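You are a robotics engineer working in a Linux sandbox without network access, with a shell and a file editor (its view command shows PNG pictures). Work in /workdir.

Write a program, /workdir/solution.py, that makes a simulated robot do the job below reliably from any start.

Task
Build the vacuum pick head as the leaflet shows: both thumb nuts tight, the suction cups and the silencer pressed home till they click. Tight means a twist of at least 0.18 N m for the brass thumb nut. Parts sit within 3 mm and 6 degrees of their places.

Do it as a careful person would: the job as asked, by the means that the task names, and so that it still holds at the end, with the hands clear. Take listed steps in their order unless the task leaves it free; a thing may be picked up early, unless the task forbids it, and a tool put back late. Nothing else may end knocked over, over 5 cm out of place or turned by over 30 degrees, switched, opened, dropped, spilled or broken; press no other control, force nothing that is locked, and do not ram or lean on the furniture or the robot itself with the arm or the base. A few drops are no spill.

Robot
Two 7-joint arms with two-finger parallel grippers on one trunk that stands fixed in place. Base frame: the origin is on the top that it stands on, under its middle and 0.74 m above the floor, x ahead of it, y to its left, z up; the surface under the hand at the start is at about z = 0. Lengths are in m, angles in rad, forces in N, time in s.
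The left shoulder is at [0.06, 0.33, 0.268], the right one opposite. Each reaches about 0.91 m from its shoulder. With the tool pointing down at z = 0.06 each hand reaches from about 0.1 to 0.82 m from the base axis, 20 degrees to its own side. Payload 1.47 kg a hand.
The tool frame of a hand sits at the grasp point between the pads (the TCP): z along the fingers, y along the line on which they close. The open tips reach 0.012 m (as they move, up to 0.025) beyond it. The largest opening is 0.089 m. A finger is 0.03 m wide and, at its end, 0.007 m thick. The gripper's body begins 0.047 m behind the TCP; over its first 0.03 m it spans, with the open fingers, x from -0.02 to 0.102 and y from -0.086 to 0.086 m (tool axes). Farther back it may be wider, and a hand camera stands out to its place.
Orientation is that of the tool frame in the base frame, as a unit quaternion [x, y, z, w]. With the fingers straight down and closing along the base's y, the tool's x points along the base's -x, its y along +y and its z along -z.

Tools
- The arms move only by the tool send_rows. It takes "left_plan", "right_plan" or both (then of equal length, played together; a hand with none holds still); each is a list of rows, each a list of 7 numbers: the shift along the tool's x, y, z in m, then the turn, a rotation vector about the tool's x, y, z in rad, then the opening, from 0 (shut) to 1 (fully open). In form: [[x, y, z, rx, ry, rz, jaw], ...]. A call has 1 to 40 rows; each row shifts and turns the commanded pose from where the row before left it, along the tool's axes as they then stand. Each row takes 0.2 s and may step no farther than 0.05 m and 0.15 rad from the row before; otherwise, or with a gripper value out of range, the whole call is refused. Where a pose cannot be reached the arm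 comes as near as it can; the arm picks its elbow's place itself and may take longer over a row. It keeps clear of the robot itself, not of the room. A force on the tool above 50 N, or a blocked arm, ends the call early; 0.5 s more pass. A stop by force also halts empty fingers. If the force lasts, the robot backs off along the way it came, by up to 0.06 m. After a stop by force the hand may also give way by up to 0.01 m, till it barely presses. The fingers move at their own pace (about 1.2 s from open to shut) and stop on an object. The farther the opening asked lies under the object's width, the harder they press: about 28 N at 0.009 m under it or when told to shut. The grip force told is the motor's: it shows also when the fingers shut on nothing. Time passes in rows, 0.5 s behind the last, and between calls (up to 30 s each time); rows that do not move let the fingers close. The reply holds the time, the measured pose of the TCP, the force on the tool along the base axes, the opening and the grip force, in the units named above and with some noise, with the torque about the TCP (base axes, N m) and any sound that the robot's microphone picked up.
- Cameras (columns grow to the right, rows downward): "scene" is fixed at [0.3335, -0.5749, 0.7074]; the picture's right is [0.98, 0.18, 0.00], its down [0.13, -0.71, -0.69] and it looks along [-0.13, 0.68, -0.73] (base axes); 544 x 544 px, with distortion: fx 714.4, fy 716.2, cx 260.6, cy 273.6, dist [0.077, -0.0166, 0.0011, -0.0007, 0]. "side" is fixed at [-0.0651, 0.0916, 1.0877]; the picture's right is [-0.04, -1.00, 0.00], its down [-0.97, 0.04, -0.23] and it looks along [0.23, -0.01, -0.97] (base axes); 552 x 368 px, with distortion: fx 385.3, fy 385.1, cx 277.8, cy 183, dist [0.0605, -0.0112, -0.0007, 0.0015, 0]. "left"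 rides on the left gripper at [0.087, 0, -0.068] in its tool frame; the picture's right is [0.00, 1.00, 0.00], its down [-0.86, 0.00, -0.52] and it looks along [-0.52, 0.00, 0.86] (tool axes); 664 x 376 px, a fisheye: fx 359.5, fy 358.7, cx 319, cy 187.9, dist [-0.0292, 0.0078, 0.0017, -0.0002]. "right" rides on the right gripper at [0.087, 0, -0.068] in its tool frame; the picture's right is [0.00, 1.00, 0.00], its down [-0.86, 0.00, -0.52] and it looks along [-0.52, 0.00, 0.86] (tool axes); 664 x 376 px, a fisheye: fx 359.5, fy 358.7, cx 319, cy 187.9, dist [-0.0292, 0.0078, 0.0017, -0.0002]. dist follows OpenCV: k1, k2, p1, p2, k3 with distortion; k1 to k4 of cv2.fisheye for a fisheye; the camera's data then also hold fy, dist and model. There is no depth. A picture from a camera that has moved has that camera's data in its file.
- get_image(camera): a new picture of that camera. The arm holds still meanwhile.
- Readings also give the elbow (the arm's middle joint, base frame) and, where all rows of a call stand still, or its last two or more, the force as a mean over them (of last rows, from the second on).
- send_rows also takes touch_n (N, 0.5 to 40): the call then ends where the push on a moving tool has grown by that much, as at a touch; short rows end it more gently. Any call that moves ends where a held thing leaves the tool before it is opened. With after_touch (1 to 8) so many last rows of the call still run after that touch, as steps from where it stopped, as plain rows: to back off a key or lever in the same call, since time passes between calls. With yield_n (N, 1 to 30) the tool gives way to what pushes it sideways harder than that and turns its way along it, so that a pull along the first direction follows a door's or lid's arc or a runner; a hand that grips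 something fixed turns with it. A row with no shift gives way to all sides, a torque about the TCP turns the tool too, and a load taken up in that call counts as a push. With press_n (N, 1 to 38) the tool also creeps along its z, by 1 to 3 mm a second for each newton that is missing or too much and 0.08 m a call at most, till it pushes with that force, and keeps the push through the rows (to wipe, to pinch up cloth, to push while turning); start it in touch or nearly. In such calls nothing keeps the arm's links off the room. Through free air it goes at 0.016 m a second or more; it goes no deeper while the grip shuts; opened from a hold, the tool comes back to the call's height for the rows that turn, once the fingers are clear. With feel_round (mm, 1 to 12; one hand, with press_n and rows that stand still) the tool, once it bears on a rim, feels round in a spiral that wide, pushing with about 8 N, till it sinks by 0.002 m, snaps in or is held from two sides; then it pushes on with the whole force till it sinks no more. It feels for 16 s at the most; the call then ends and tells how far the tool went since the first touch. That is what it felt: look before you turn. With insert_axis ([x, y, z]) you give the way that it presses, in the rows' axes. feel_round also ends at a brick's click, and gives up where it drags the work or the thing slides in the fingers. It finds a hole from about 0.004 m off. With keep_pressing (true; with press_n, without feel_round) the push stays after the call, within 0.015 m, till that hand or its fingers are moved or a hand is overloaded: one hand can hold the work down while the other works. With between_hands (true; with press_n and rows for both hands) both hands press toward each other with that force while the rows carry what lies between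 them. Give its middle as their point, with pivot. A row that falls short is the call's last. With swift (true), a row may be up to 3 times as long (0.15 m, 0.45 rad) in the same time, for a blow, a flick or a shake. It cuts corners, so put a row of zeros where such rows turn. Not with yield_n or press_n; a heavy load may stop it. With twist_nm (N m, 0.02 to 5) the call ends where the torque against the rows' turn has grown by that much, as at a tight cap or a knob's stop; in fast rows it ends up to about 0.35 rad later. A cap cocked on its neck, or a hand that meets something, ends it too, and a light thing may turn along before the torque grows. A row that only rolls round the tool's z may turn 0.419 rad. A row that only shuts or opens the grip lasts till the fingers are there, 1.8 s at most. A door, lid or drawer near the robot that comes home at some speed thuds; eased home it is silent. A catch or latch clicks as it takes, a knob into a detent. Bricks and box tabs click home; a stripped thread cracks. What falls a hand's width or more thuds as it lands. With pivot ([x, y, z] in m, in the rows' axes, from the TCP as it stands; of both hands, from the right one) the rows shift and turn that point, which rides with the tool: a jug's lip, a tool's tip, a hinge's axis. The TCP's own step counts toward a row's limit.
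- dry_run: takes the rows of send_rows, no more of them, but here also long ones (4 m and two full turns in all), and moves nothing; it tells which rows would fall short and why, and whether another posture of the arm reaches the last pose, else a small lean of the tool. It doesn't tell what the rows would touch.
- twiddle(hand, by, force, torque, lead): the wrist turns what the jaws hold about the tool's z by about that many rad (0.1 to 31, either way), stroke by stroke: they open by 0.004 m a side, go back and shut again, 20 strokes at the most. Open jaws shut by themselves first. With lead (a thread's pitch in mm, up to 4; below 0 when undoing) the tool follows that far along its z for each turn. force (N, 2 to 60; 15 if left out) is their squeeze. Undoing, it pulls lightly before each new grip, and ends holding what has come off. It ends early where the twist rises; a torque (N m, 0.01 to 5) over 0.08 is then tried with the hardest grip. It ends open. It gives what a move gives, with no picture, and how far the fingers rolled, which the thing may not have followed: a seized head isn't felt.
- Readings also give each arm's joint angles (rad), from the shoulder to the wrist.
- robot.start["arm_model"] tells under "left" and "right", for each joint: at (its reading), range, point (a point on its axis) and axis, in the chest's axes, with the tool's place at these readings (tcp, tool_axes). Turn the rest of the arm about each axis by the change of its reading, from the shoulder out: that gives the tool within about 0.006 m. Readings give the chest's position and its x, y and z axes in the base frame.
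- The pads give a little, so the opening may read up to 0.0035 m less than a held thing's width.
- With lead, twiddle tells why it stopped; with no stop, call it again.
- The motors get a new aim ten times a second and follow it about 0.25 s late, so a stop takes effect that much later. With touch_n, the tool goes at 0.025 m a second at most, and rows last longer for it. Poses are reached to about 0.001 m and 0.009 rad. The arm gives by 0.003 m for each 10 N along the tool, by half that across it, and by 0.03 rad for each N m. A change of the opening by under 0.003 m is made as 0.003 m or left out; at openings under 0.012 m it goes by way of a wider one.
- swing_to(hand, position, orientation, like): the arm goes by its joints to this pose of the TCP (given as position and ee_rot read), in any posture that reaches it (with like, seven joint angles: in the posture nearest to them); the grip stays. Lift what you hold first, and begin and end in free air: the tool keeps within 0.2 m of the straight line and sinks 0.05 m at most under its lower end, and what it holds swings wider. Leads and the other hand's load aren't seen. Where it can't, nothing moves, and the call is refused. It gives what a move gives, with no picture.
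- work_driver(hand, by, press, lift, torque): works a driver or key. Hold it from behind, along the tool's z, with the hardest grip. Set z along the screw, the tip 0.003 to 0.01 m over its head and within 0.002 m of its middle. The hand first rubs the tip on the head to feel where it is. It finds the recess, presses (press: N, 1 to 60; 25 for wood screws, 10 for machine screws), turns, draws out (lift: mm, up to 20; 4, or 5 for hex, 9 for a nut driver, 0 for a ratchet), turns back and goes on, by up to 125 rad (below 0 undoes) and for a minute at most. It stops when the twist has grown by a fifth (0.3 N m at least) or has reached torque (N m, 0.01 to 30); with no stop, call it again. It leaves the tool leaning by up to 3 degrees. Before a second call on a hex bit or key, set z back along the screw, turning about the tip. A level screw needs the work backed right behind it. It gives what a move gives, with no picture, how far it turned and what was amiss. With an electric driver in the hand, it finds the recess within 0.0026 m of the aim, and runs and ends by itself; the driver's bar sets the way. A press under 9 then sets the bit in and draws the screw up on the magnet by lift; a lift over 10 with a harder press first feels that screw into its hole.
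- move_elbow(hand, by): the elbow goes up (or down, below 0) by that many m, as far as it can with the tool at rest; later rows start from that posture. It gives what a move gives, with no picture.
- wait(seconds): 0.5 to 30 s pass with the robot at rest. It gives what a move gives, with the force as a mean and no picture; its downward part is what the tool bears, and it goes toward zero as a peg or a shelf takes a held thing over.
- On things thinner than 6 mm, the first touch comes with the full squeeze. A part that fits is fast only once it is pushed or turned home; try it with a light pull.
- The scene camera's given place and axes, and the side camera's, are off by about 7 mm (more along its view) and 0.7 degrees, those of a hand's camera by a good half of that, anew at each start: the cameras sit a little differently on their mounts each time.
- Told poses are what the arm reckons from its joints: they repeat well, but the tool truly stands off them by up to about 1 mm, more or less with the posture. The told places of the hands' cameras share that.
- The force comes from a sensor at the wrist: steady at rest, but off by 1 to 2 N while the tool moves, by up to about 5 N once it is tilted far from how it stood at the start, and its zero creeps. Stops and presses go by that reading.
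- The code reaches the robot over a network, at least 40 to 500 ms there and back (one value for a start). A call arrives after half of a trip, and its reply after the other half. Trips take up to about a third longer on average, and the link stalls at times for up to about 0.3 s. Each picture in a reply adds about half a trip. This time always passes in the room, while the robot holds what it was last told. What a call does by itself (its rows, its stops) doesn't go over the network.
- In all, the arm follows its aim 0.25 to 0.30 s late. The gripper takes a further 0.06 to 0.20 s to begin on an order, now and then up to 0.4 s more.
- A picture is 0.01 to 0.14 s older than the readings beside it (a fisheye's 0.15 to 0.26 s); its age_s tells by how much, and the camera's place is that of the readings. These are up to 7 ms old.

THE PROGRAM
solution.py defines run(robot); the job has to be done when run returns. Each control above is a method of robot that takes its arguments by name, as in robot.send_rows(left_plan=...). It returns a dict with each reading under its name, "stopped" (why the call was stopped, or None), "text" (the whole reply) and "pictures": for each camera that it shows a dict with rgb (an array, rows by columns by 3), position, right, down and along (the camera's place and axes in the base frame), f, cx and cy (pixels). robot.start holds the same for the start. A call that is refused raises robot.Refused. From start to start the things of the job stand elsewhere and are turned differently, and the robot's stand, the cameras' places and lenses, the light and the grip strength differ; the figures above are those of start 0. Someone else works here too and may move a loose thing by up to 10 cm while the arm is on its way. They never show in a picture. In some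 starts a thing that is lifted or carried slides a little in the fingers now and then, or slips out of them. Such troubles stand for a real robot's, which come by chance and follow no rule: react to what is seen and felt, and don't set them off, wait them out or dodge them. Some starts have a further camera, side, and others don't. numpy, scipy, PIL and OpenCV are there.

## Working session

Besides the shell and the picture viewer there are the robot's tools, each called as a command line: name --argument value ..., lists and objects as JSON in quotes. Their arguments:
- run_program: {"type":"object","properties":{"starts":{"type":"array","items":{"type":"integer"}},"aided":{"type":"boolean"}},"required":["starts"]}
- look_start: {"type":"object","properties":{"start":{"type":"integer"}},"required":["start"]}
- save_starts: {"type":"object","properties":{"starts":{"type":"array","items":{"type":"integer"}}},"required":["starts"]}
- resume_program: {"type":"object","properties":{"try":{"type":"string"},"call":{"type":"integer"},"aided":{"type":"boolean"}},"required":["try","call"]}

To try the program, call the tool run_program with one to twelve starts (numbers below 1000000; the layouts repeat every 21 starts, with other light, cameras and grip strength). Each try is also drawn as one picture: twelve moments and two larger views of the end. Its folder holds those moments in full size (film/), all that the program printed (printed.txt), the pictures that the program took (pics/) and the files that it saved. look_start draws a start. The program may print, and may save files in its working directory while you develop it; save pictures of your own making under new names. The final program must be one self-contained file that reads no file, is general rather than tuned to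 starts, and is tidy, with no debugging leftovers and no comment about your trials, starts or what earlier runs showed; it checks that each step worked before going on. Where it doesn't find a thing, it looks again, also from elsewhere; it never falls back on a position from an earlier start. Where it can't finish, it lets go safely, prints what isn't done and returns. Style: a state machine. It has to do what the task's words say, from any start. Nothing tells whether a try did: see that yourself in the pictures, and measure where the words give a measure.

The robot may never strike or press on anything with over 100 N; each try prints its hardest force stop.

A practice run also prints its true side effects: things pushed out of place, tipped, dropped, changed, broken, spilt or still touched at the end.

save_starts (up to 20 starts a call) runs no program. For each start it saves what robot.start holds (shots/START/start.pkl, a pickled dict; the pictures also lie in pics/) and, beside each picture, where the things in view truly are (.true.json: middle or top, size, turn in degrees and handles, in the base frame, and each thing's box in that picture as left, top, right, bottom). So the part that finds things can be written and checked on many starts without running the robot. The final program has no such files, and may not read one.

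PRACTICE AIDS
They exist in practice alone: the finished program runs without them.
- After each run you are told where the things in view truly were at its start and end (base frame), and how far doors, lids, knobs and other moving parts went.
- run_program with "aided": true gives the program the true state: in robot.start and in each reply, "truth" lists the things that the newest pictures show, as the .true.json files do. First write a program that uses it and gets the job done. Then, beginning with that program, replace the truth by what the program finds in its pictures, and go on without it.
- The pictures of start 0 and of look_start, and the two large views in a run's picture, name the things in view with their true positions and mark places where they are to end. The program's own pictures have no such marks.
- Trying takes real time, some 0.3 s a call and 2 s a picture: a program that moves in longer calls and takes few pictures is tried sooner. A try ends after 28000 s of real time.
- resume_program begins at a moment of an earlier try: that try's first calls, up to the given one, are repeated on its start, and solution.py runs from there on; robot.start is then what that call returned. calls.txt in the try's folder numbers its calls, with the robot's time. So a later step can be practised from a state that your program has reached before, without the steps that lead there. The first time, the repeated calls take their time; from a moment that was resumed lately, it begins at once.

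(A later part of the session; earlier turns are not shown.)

```bash
cd /workdir && sed -n 1,300p dev/c_sight.py
```

```text
# ------------------------------------------------------------------- sight

MOUNT = np.array([[0, -.8559, -.51716, .08657], [1, 0, 0, 0], [0, -.51716, .8559, -.0683], [0, 0, 0, 1]])
TABLE_GREEN = np.array([0.72, 1.0, 0.84])
CHANNELS = {"pale": (1, 0, 0), "dark": (0, -1, 0), "blue": (-.5, -.5, 1), "gold": (1, -.6, -.4)}
COMPASS = circle(0, 1.0, 0.0, 20)[:, :2]
COARSE = 4  # pixels for each cell of a coarse picture


def table_colour(pictures):
    """The table's colour in one camera: the greenest large part of its pictures."""
    pixels = np.vstack([picture["rgb"][::8, ::8].reshape(-1, 3) for picture in pictures]) + 1.0
    pixels = pixels[pixels[:, 1] > np.percentile(pixels[:, 1], 30)]
    greenness = np.log(pixels) @ [-1, 2, -1]
    return np.median(pixels[greenness > 0.8 * np.percentile(greenness, 85)], axis=0)


class View:
    """A hand camera's picture, balanced on the table's green, with what the robot itself hides."""

    def __init__(self, picture, tool, opening, robot_beads, mount, table):
        self.focal = np.array([picture["f"], picture["fy"]])
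        self.centre = np.array([picture["cx"], picture["cy"]])
        self.bend = np.r_[picture["dist"][3::-1], 1.0]
        self.size = np.array(picture["rgb"].shape[1::-1])
        self.tool, self.opening, self.robot_beads = tool, opening, robot_beads
        self.aim(mount)
        self.balance(cv2.GaussianBlur(picture["rgb"].astype(np.float32), (0, 0), 0.7), table)

    def aim(self, mount):
        self.frame = self.tool @ mount
        self.into, self.eye = inverse(self.frame), self.frame[:3, 3]
        cells = [np.arange((COARSE - 1) / 2, size, COARSE) for size in self.size]
        self.coarse_rays = self.rays(np.stack(np.meshgrid(*cells), -1))
        self.cover = np.full(self.size[::-1], np.inf, np.float32)
        fingers = place_beads(self.tool, finger_beads(self.opening))
        for spheres, in_front in ((self.robot_beads, False), (fingers, True)):
            far = np.linalg.norm(spheres[:, :3] - self.eye, axis=1)
            spots, ahead = self.project(spheres[:, :3]), carry(self.into, spheres[:, :3])[:, 2] / far
            for n in np.argsort(-far):
                if ahead[n] > 0.2:
                    radius = self.focal[0] * spheres[n, 3] / far[n] * (1.3 - 0.25 * ahead[n]) + 3
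                    cv2.circle(self.cover, spots[n].round().astype(int), int(radius),
                               0.0 if in_front else far[n] - 0.3 * spheres[n, 3], -1)

    def balance(self, rgb, table):
        """Scale the colours so that the table has its known green, and sort the pixels by colour."""
        coarse = (cv2.resize(rgb, self.coarse_rays.shape[1::-1], interpolation=cv2.INTER_AREA) + 1) / table
        alike = np.linalg.norm(np.log(coarse / coarse[..., 1:2]), axis=-1) < 0.08
        light = np.median(np.r_[coarse[alike, 1], np.ones(200)])
        self.rgb = rgb * np.float32(TABLE_GREEN / table / light)
        red, green, blue = np.moveaxis(cv2.GaussianBlur(self.rgb, (0, 0), 0.7) + np.float32(0.04), -1, 0)
        warm, cold = np.log(red / green / 0.73), np.log(blue / green / 0.845)
        plain = (warm > 0.13) & (warm < 0.65) & (np.abs(cold - 0.1) < 0.35)
        masks = {"table": (warm < 0.11) & (warm > -0.3) & (np.abs(cold) < 0.1) & (green > 0.3),
                 "blue": (cold - warm > 0.55) & (cold > 0.3),
                 "gold": (cold < -0.3) & (warm > 0.0) & (warm < 0.95),
                 "yellow": cold < -0.92,
                 "glare": (warm > 0.2) & (warm < 0.65) & (cold < 0.2) & (red > 1.2),
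                 "red": warm > 0.95,
                 "pale": plain & (red > 0.95),
                 "dark": plain & (green < 0.75)}
        self.masks = {colour: mask.astype(np.uint8) for colour, mask in masks.items()}

    def behind(self, colour):
        """The same view, but with the pixels of a colour taken to hide whatever is there."""
        view = copy.copy(self)
        view.cover = np.where(cv2.dilate(self.masks[colour], disc(2)), np.float32(0), self.cover)
        return view

    def project(self, points):
        seen = carry(self.into, points)
        aside = np.hypot(seen[..., 0], seen[..., 1]) + 1e-12
        angle = np.minimum(np.arctan2(aside, seen[..., 2]), 1.5)
        scale = angle * np.polyval(self.bend, angle ** 2) / aside
        return seen[..., :2] * scale[..., None] * self.focal + self.centre

    def rays(self, spots):
        plane = (spots - self.centre) / self.focal
        angle = bent = np.linalg.norm(plane, axis=-1, keepdims=True)
        for _ in range(4):
            angle = bent / np.polyval(self.bend, angle ** 2)
        return np.concatenate([unit(plane) * np.sin(angle), np.cos(angle)], -1) @ self.frame[:3, :3].T

    def on_level(self, rays, z):
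        return self.eye + rays * (self.eye[2] - z) / np.maximum(-rays[..., 2:], 0.05)

    @staticmethod
    def sample(image, spots, how=cv2.INTER_NEAREST):
        return cv2.remap(image, spots.astype(np.float32), None, how)

    def shows(self, points, solids):
        """Which points lie in the picture, hidden neither by the robot nor by these bodies."""
        spots, far = self.project(points), np.linalg.norm(points - self.eye, axis=-1)
        inside = np.all((spots > 4) & (spots < self.size - 5), axis=-1)
        return (inside & (self.sample(self.cover, spots[None])[0] > far)
                & (solids.depth(self.eye, unit(points - self.eye)) > far - 0.002))

    def outline(self, kind, frame):
        """Points on a kind's edges as they would show here, with outward directions and channels."""
        out, eye = [], carry(inverse(frame), self.eye)
        for rim in kind.rims:
            if rim.side * unit(eye - rim.points[0])[2] < 0.3 * abs(rim.side):
                continue
            shown = dot(eye - rim.points, rim.outward) > 0
            points = rim.points - np.outer(shown, rim.sink * UP)
            spots, ahead, beside = self.project(carry(frame, np.stack(
                [points, points + 1e-4 * rim.along, points + 1e-4 * rim.outward])))
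            normals = unit(ahead - spots)[:, ::-1] * [1, -1]
            out.append((points, normals * np.sign(dot(normals, beside - spots))[:, None], rim.colour))
        for colour, cloud in kind.knobs:
            out.append((cloud[np.argmax(self.project(carry(frame, cloud)) @ COMPASS.T, 0)], COMPASS, colour))
        return (carry(frame, np.vstack([points for points, _, _ in out])),
                np.vstack([normals for _, normals, _ in out]),
                np.vstack([np.tile(CHANNELS[colour], (len(points), 1)) for points, _, colour in out]))

    def edges(self, spots, normals, channels, reach):
        """How far along each normal its channel falls most steeply, in pixels; nan where it doesn't."""
        steps = np.arange(-reach - 1.5, reach + 1.6, 0.5)
        lines, aside = spots[:, None] + steps[:, None] * normals[:, None], normals[:, None, ::-1] * [1, -1]
        colours = sum(self.sample(self.rgb, lines + side * aside, cv2.INTER_LINEAR) for side in (-1, 0, 1))
        profile = dot(colours, channels[:, None]) / 3
        fall = profile[:, :-4] - profile[:, 4:]
        before, here, after, steps = fall[:, :-2], fall[:, 1:-1], fall[:, 2:], steps[3:-3]
        worth = (here >= before) * (here > after) * (here > 0.06) * here * np.exp(-(steps / reach) ** 2)
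        best = np.arange(len(spots)), np.argmax(worth, axis=1)
        nudge = 0.25 * (before - after)[best] / np.minimum((before - 2 * here + after)[best], -1e-6)
        return np.where(worth[best] > 0, steps[best[1]] + nudge, np.nan)

    def stencil(self, cloud, origin=(0, 0), size=None):
        """The outline of a cloud of points, filled, in the picture or in a window of it."""
        image = np.zeros(self.size[::-1] if size is None else size, np.uint8)
        corners = np.round(8 * (self.project(cloud) - origin)).astype(np.int32)
        return cv2.fillConvexPoly(image, cv2.convexHull(corners), 1, shift=3)


@dataclass
class Fit:
    frame: np.ndarray
    quality: float  # share of the edge points in view that lie on an edge of the picture
    shown: float    # share of the edge points that are in view
    count: float    # and their number


def fit(sights, frame, slack, reaches, others, hinge=None, close=1.2):
    """Move a frame till the members' edges in each (view, members) lie on those of the picture.

    It moves along and about the axes of hinge, about as far as slack says for each of the six.
    The shares count for the worse of the hinge's x and y, so that a bar's ends weigh as its sides do.
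    """
    hinge = frame if hinge is None else hinge
    slack, moved, start = np.asarray(slack, float), np.zeros(6), inverse(hinge) @ frame
    for reach in reaches:
        matches = []
        for view, members in sights:
            for n, (kind, place) in enumerate(members):
                points, normals, channels = view.outline(kind, frame @ place)
                shown = view.shows(points, others + Solids([(k, frame @ p) for k, p in members[n + 1:]]))
                spots = view.project(points)
                goals = dot(spots, normals) + view.edges(spots, normals, channels, reach)
                matches.append((view, carry(start @ inverse(frame), points), normals, goals, shown))
        shown = np.concatenate([match[-1] for match in matches])
        if shown.sum() < 5:
            return Fit(frame, 0.0, 0.0, 0.0)
        for _ in range(3):
            slopes, misses = [], []
            for view, local, normals, goals, _ in matches:
                points = carry(pose(moved[:3], moved[3:]), local)
                reached = dot(view.project(carry(hinge, points + 1e-5 * np.eye(4, 3)[:, None])), normals)
                pull = (reached[:3] - reached[3]).T / 1e-5
                slopes.append(np.c_[pull, np.cross(points - moved[:3], pull)])
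                misses.append(goals - reached[3])
            slopes, misses = np.vstack(slopes), np.nan_to_num(np.concatenate(misses), nan=1e3)
            trust = shown / (1 + (misses / (0.3 * reach)) ** 2) ** 2 / max(0.5 * reach, 1.0) ** 2
            weighted = (slopes * slack).T * trust
            moved += slack * np.linalg.solve(weighted @ (slopes * slack) + np.eye(6),
                                             weighted @ misses - moved / np.maximum(slack, 1e-9))
        frame = hinge @ pose(moved[:3], moved[3:]) @ start
    bearing = unit(slopes[:, :2]) ** 2
    return Fit(frame, np.min((shown & (np.abs(misses) < close)) @ bearing / (shown @ bearing + 0.3)),
               np.min(shown @ bearing / bearing.sum(axis=0)) * len(sights), np.min(shown @ bearing))


def fit_held(view, thing):
    """Fit a part between the pads, which leave it free to slide and to pitch."""
    sideways = 0.0 if thing.kind.round else 1.0
    slack = (.003, .0005 * sideways, .002, 0, .04, .005 * sideways)
    return fit([(view, thing.features())], thing.frame, slack, (14, 7, 3, 2), Solids([]), view.tool, close=1.8)


def finger_edges(opening):
    """The edges of the dark fingers that their hand's camera sees against the table."""
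    y, z = opening / 2 - 0.0001, tip(opening)
    lines = [((.0157, y + .003, z - .0011), (.0157, y + .0055, z - .0011), 4, UP),
             ((.0157, y + .007, z - .003), (.0157, y + .007, z - .015), 6, (0, 1, 0))]
    if opening > 0.045:
        lines += [((-.011, y, z - .00015), (.009, y, z - .00015), 6, (0, -1, 0)),
                  ((-.01445, y, z - .005), (-.01445, y, z - .025), 6, (0, -1, 0))]
    rims = [Rim("dark", np.linspace(a, b, count) * flip, unit(np.subtract(b, a)) * flip, flip * outward)
            for a, b, count, outward in lines for flip in np.array([[1, 1, 1], [1, -1, 1]])]
    return Kind("fingers", "dark", [], rims)


def calibrate(views):
    """Where a camera truly sits on its hand, from views of the fingers at several openings."""
    sights = []
    for view in views:
        view = copy.copy(view)
        view.tool = np.eye(4)
        view.aim(MOUNT)
        view.cover[:] = np.inf
        sights.append((view, [(finger_edges(view.opening), np.eye(4))]))
    starts = [pose(shift) for shift in itertools.product((-.004, 0, .004), repeat=3)]
    rough = max((fit(sights, start, [.005] * 3 + [0] * 3, (12, 6, 3), Solids([]), MOUNT) for start in starts),
                key=lambda found: found.quality)
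    found = fit(sights, rough.frame, [.005] * 3 + [.01] * 3, (4, 2, 2), Solids([]), MOUNT)
    if found.quality < 0.5:
        raise Trouble("the fingers do not show where they should")
    return inverse(found.frame) @ MOUNT


# ------------------------------------------------------- finding flat things

CELL = 0.004
GRID = np.stack(np.meshgrid(np.arange(-0.36, 0.68, CELL), np.arange(-1.0, 1.0, CELL), indexing="ij"), -1)


def from_above(views, z, solids, colours):
    """For each cell of the grid at a height: the share of the views in which it has each colour."""
    shares, total = np.zeros((len(colours),) + GRID.shape[:2], np.float32), np.zeros(GRID.shape[:2])
    for view in views:
        span = 1.5 * view.eye[2]
        window = tuple(slice(*np.clip((np.array([-span, span]) + at - first) / CELL, 0, 999).astype(int))
                       for at, first in zip(view.eye, GRID[0, 0]))
        points = np.dstack([GRID[window], np.full(total[window].shape, z)])
        spots, far = view.project(points), np.linalg.norm(points - view.eye, axis=-1)
        free = np.isinf(solids.depth(view.eye, view.coarse_rays)).astype(np.uint8)
        weight = view.sample(free, spots / COARSE - 0.4) * (view.sample(view.cover, spots) > far) / far ** 4
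        total[window] += weight
        for share, colour in zip(shares, colours):
            share[window] += weight * view.sample(view.masks[colour], spots)
    return dict(zip(colours, shares / np.float32(total + 1e-9))), total > 0


def likely_places(thing, views, solids):
    """The frames at which a thing's coloured rectangles agree best with the views."""
    members = [(kind, place) for kind, place in thing.members() if kind.face]
    face = [(colour, x + place[0, 3], y, half_x, half_y) for kind, place in members
            for colour, x, y, half_x, half_y in kind.face if kind is thing.kind or colour not in (None, "table")]
    colours = sorted({colour for colour, *_ in face if colour})
    level = 0.007 if thing.kind in (GASKET, PLATE) else 0.0
    shares, seen = from_above(views, level + max(kind.top + place[2, 3] for kind, place in members), solids, colours)
    if not seen.any():
        return []
    window = ndimage.find_objects(seen.astype(int))[0]
    layers = {colour: (share - shares[thing.kind.colour if colour == "table" else "table"])[window]
              for colour, share in shares.items()}
    for colour in {"blue", "gold"} & set(colours):
        layers[colour] = np.minimum(2 * cv2.dilate(shares[colour][window], np.ones((3, 3))), 1)
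    span = int(max(np.hypot(abs(x) + half_x, abs(y) + half_y) for _, x, y, half_x, half_y in face) / CELL) + 1
    cells = np.dstack(np.mgrid[-span:span + 1, -span:span + 1]) * CELL
    yaws = rad(np.arange(0, 360 if thing.kind in (MANIFOLD, EASEL) else 180, 5))
    scores = []
    for yaw in yaws:
        local, paint = cells @ about(2, yaw)[:2, :2], np.full(cells.shape[:2], -1)
        for colour, x, y, half_x, half_y in face:
            inside = np.all(np.abs(local - [x, y]) <= [half_x, half_y], axis=-1)
            paint[inside] = colours.index(colour) if colour else -1
        kernels = [(colour, np.float32(paint == n)) for n, colour in enumerate(colours) if n in paint]
        scores.append(sum(cv2.filter2D(layers[colour], -1, kernel / kernel.sum(), borderType=cv2.BORDER_CONSTANT)
                          for colour, kernel in kernels) / len(kernels))
    best, turn = np.max(scores, axis=0), np.argmax(scores, axis=0)
    out = []
    while len(out) < (14 if thing.kind is EASEL else 4) and best.max() > 0.25:
        cell = np.unravel_index(np.argmax(best), best.shape)
        out.append(flat(*GRID[window][cell], yaws[turn[cell]], level))
        best[np.linalg.norm(GRID[window] - GRID[window][cell], axis=-1) < 0.03] = -1
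    return out


def fit_flat(thing, frame, views, others, reaches):
    """Fit a flat thing; one that may lie aslant is laid level if it nearly is."""
    sights, close = [(view, thing.features()) for view in views], 1.7 if len(views) == 1 else 2.2
    if thing.kind in (GASKET, PLATE) or (thing.kind is FILTER and frame[2, 3] > 0.004):
        found = fit(sights, frame, (.01, .01, .008, .25, .06, .06), reaches, others, close=close)
        level = min((0.0, REST.top), key=lambda z: abs(z - found.frame[2, 3]))
        if abs(found.frame[2, 3] - level) > 0.003 or found.frame[2, 2] < np.cos(0.05):
            return found
        frame, reaches = flat(*found.frame[:2, 3], yaw_of(found.frame), level), reaches[-2:]
    elif frame[2, 2] > np.cos(0.05):
        frame = flat(*frame[:2, 3], yaw_of(frame), frame[2, 3] * (frame[2, 3] > 0.004))
    return fit(sights, frame, (.01, .01, .0005, .002, .002, .06), reaches, others, close=close)


# ------------------------------------------------------- finding round parts

ROUND_KINDS = {"gold": (NUT, SILENCER), "blue": (CUP,)}
ATTITUDES = [(0, 0.0)] + [(1, yaw) for yaw in rad(np.arange(0, 180, 20))]
```

```bash
cd /workdir && sed -n 300,560p dev/c_sight.py
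```

```text
ATTITUDES = [(0, 0.0)] + [(1, yaw) for yaw in rad(np.arange(0, 180, 20))]


def knob_stencil(view, members, colour):
    out = np.zeros(view.size[::-1], np.uint8)
    for kind, frame in members:
        for cloud in (cloud for knob_colour, cloud in kind.knobs if knob_colour == colour):
            out |= view.stencil(carry(frame, cloud))
    return out


def disc(radius):
    return cv2.getStructuringElement(cv2.MORPH_ELLIPSE, (2 * radius + 1,) * 2)


def filled(mask, filling):
    """A mask with the bays and holes of its blobs closed, as far as they are of a filling."""
    hulls = np.zeros_like(mask)
    for outline in cv2.findContours(mask, cv2.RETR_EXTERNAL, cv2.CHAIN_APPROX_SIMPLE)[0]:
        hull = cv2.convexHull(outline)
        if cv2.contourArea(outline) > 0.4 * cv2.contourArea(hull):
            cv2.fillConvexPoly(hulls, hull, 1)
    return mask | (hulls & filling)


def best_round(view, kind, spot, coloured, plain, members):
    """The part of a kind that best covers the coloured pixels at a spot and spares the plain ones.

    It may stand or lie, on the table or on a member. With it come its score and the shares of both that it covers.
    """
    ray, solids = view.rays(spot), Solids(members)
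    reach = int(0.026 * view.focal[0] / np.linalg.norm(view.on_level(ray, 0.02) - view.eye)) + 3
    window = spot + np.dstack(np.meshgrid(*[np.arange(-2 * reach, 2 * reach + 1)] * 2))
    depth = np.minimum(solids.depth(view.eye, view.rays(window)), view.sample(view.cover, window))
    coloured, plain, yellow = (view.sample(mask, window) for mask in (coloured, plain, view.masks["yellow"]))
    signs = coloured - np.float32(plain)
    yellow = yellow[2 * reach - 2:2 * reach + 3, 2 * reach - 2:2 * reach + 3].mean()
    supports = [(0.0, None)] + [(frame[2, 3] + kind.top, Solids([(kind, frame)])) for kind, frame in members]
    best = (0.0, None, 0.0, 1.0)
    for level, support in supports:
        if support and (level > 0.045 or support.distance(view.on_level(ray, level + 0.01)) > 0.025):
            continue
        shown = signs * (depth > np.linalg.norm(view.on_level(ray, level + 0.012) - view.eye) - 0.004)
        for quarters, yaw in ATTITUDES:
            place = about(2, yaw) @ resting(kind, quarters)
            cloud = carry(place, kind.knobs[0][1])
            centre = cloud.mean(axis=0)
            inner = view.stencil(cloud - centre + view.on_level(ray, level + centre[2]),
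                                 spot - reach, (2 * reach + 1,) * 2)
            near, wide = cv2.dilate(inner, disc(1)), cv2.dilate(inner, disc(3))
            scores = (cv2.matchTemplate(np.maximum(shown, 0), np.float32(0.5 * inner + near - 0.5 * wide), cv2.TM_CCORR)
                      + cv2.matchTemplate(np.minimum(shown, 0), np.float32(inner), cv2.TM_CCORR))
            _, score, _, (column, row) = cv2.minMaxLoc(scores)
            score *= (1 - quarters * (0.25 if kind is NUT else 0.07)) * (0.96 if support else 1.0)
            score *= 1 - 0.3 * abs(yellow - (kind is SILENCER))
            foot = view.on_level(view.rays(spot + [column - reach, row - reach]), level + centre[2]) - centre
            thing = Thing(kind, shifted(place, foot))
            if (score > best[0] and solids.distance(thing.middle) > 0.003
                    and (not support or support.distance(foot) < 0.002)):
                covered = shown[row:row + 2 * reach + 1, column:column + 2 * reach + 1][inner > 0]
                best = (score, thing, np.mean(covered > 0), np.mean(covered < 0))
    return best


def round_parts(view, colour, mask, members):
    """The loose round parts that show in a colour's mask, besides the known members."""
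    known = cv2.dilate(knob_stencil(view, members, colour), disc(2))
    plain = 1 - cv2.dilate(view.masks["gold"] | view.masks["blue"] | mask, disc(1))
    coloured, found = mask * (1 - known), []
    untried = cv2.morphologyEx(coloured, cv2.MORPH_CLOSE, disc(1))
    for _ in range(14):
        _, thickness, _, spot = cv2.minMaxLoc(cv2.distanceTransform(untried, cv2.DIST_L2, 3))
        if thickness < 2.5:
            break
        cv2.circle(untried, spot, int(2 * thickness), 0, -1)
        guesses = [best_round(view, kind, np.array(spot, float), coloured, plain, members) for kind in ROUND_KINDS[colour]]
        for _, thing, covered, bare in sorted(guesses, key=lambda guess: -guess[0]):
            if covered < 0.35 or bare > 0.25 * covered:
                continue
            thing.frame = turned_over(view, thing) if looks_reversed(view, thing) else thing.frame
            edges = fit([(view, thing.members())], thing.frame, (.003, .003, 0, 0, 0, .3 * attitude(thing)), (4, 2),
                        Solids(members), stance(thing), close=1.5)
            if edges.quality > 0.3:
                thing.frame, thing.fresh = edges.frame, True
                thing.seen_from = np.linalg.norm(thing.middle - view.eye) / min(covered + bare + 0.15, 1.0) ** 2
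                found.append(thing)
                members = members + thing.placed()
                used = cv2.dilate(knob_stencil(view, thing.placed(), colour), disc(2)) > 0
                coloured[used] = untried[used] = 0
                break
    return found


def turned_over(view, thing):
    """A round part's frame if its ends are the other way about, with the same outline in a view."""
    middle = thing.kind.knobs[0][1][:, 2]
    middle = (middle.min() + middle.max()) / 2
    turned = Thing(thing.kind, thing.frame @ lifted(middle) @ about(0, np.pi) @ lifted(-middle))
    ray = thing.middle - view.eye
    return shifted(turned.frame, ray * (thing.middle[2] - turned.middle[2]) / min(ray[2], -0.02))


def looks_reversed(view, thing):
    """Whether a near view shows a cup's socket, a nut's washer or a silencer's stem at the other end."""
    def mean(image, frame, radius, z):
        spots = view.project(carry(frame, circle(0, radius, z)))
        return view.sample(image, spots[None], cv2.INTER_LINEAR)[0].astype(float).mean(axis=0)

    kind, frames = thing.kind, (thing.frame, turned_over(view, thing))
    facing = unit(view.eye - thing.middle) @ thing.frame[:3, 2]
    if np.linalg.norm(thing.middle - view.eye) > (0.4 if kind is NUT else 0.3):
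        return False
    if kind is SILENCER or abs(facing) < 0.4:
        here, there = (mean(view.masks["table"], frame, .002, .002 if kind is NUT else .005) for frame in frames)
        return kind is not CUP and attitude(thing) == 1 and here > there + 0.3
    foot_first = frames[int(facing > 0)]
    if not view.shows(carry(foot_first, circle(0, .005, 0)), Solids([])).all():
        return False
    if kind is CUP:
        shade = mean(view.rgb, foot_first, .001, 0)[2] / mean(view.rgb, foot_first, .005, 0)[2]
        return shade < 0.7 if facing > 0 else shade > 0.9
    washer, wheel = (np.log(mean(view.rgb, foot_first, *ring) + 0.05) @ (1, 0, -1) for ring in ((.006, 0), (.011, .005)))
    return washer < 0.4 * wheel if facing > 0 else washer > 0.7 * wheel


# ------------------------------------------------------------ what is known

class World:
    """Where the table and the things on it were last seen."""

    def __init__(self, views):
        self.things, self.lost_at = [], {}
        shares, _ = from_above(views, 0.0, Solids([]), ["table"])
        green = ndimage.binary_opening(shares["table"] > 0.6, iterations=3)
        labels, _ = ndimage.label(green)
        sizes = np.bincount(labels[green])
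        self.edges = ConvexHull(GRID[green & (sizes[labels] > 0.15 * sizes.max())]).equations
        self.missing = [Thing(kind, np.eye(4)) for kind in FLAT_KINDS]
        for thing in list(self.missing):
            self.search(thing, views, Solids.of(self.things))
        for view in views:
            self.note_round_parts(view, [])

    def of_kind(self, *kinds):
        return [thing for thing in self.things if thing.kind in kinds]

    def without(self, *things):
        return [thing for thing in self.things if thing not in things]

    def loose(self, *besides):
        """The parts other than the manifold."""
        return [thing for thing in self.without(*besides) if thing.kind in PARTS[1:]]

    def inland(self, points):
        """How far points lie inside the table's edges."""
        return -np.max(points[..., :2] @ self.edges[:, :2].T + self.edges[:, 2], axis=-1)

    def lose(self, thing):
        """Note that a thing is not where its frame says."""
        self.things, self.lost_at[thing.kind] = self.without(thing), thing.middle * [1, 1, 0]
        if not thing.kind.round:
            self.missing.append(thing)

    def note(self, thing, frame, distance):
        thing.frame, thing.seen_from, thing.fresh = frame, distance, True
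        self.things = self.without(thing) + [thing]
        self.missing = [other for other in self.missing if other is not thing]

    def look(self, view, held):
        """Bring all this up to date with a view; held is a list of what the hand carries."""
        for thing in self.things:
            thing.fresh = False
        for thing in self.of_kind(*FLAT_KINDS):
            self.track(thing, view, Solids.of(self.without(thing) + held))
        for thing in list(self.missing):
            self.search(thing, [view], Solids.of(self.things + held))
        self.note_round_parts(view, held)

    def track(self, thing, view, others):
        """Fit a flat thing where it was; if it has been moved, look for it all over the view."""
        spheres = place_beads(thing.frame, thing.beads())
        skin = spheres[:, :3] + spheres[:, 3:] * UP
        skin, far = skin[view.shows(skin, others)], np.linalg.norm(thing.middle - view.eye)
        if len(skin) < 0.08 * len(spheres) or far > 0.5:
            return
        found = fit_flat(thing, thing.frame, [view], others, (10, 6, 3, 2))
        if found.quality < 0.7 and far < 0.3:
            found = max([found] + [fit_flat(thing, thing.frame @ flat(*step), [view], others, (7, 3, 2))
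                                   for step in 0.006 * COMPASS[::3]], key=lambda found: found.quality)
        if found.quality > 0.6 and found.count > 4:
            if far < max(0.3, thing.seen_from) or distance(found.frame, thing.frame) > 0.012 * far:
                self.note(thing, found.frame, far)
        elif len(skin) < 0.25 * len(spheres):
            return
        elif view.sample(view.masks["table"], view.project(skin)[None]).mean() > 0.6:
            self.lose(thing)
        elif far < 0.3:
            self.search(thing, [view], others)

    def search(self, thing, views, others):
        """Look for a flat thing all over some views, and note it if it is there."""
        fits = [fit_flat(thing, frame, views, others, (12, 8, 4, 3))
                for frame in likely_places(thing, views, others)]
        fits = [found for found in fits if found.shown > 0.2 and others.distance(
            carry(found.frame, (0, 0, thing.kind.top)), 0.01) > -0.001 and self.inland(found.frame[:3, 3]) > -0.2]
        best = max(fits, key=lambda found: found.quality, default=None)
        if best and best.quality > 0.55:
            self.note(thing, best.frame, 2 * min(np.linalg.norm(best.frame[:3, 3] - view.eye) for view in views))

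    def note_round_parts(self, view, held):
        """Keep the round parts that are hidden here or known better, and find all others anew."""
        solids = Solids.of([thing for thing in self.things if not thing.kind.round] + held)
        ground, depth = view.on_level(view.coarse_rays, 0.012), solids.depth(view.eye, view.coarse_rays)
        far = np.linalg.norm(ground - view.eye, axis=-1)
        area, open_table = (cv2.resize(np.uint8(cells), view.size, interpolation=cv2.INTER_NEAREST) for cells in (
            (self.inland(ground) > -0.015) & (far < 0.7) & (depth > 0.7 * far),
            ndimage.binary_erosion(np.isinf(depth), iterations=2, border_value=1)))
        glare = view.masks["glare"] * open_table * np.isinf(view.cover)
        masks = {"gold": filled(view.masks["gold"] | glare, 1 - view.masks["table"]), "blue": view.masks["blue"]}
        doubtful = []
        for thing in self.of_kind(NUT, SILENCER, CUP):
            far = np.linalg.norm(thing.middle - view.eye)
            if far < 0.65 and view.shows(carry(thing.frame, thing.kind.knobs[0][1]), solids).mean() > 0.8:
                inside = knob_stencil(view, thing.placed(), thing.kind.colour) > 0
                if masks[thing.kind.colour][inside].mean() < 0.3 or view.masks["table"][inside].mean() > 0.3:
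                    self.lose(thing)
                elif far < max(1.2 * thing.seen_from, 0.3):
                    self.things.remove(thing)
                    doubtful.append(thing)
        for colour, mask in masks.items():
            members = [member for thing in self.things + held for member in thing.placed()]
            sight = view.behind("blue") if colour == "gold" else view
            found = round_parts(sight, colour, mask * area, members)
            for old in (thing for thing in doubtful if thing.kind.colour == colour):
                rivals = [new for new in found if new.fresh and np.linalg.norm(old.middle - new.middle) < 0.025]
                if all(new.seen_from > max(1.2 * old.seen_from, 0.3) for new in rivals):
                    found = [new for new in found if new not in rivals] + [old]
                for new in rivals:
                    if new.kind is old.kind and np.linalg.norm(old.middle - new.middle) < 0.009 \
                            and new.frame[:3, 2] @ old.frame[:3, 2] < -0.7:
                        new.frame = turned_over(view, new)
            for thing in found:
                if thing.fresh and looks_reversed(sight, thing):
                    thing.frame = turned_over(view, thing)
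            self.things += found

    def check_seat(self, view, manifold, seat):
        """Measure how high the part on a seat stands, or strike it off if it is not there."""
        height = manifold.fitted.pop(seat)
        found = fit([(view, [(seat.kind, np.eye(4))])], manifold.frame @ lifted(height, seat.x),
                    (.001, .001, .005, 0, .02 * (not seat.kind.round), .005), (10, 5, 3, 2), Solids.of(self.things))
        place = inverse(manifold.frame) @ found.frame
        if found.quality > 0.4 and np.hypot(place[0, 3] - seat.x, place[1, 3]) < 0.003 and abs(place[2, 0]) < 0.025:
            manifold.fitted[seat] = place[2, 3]
        elif not seat.kind.round:
            self.things.append(Thing(seat.kind, found.frame))
```

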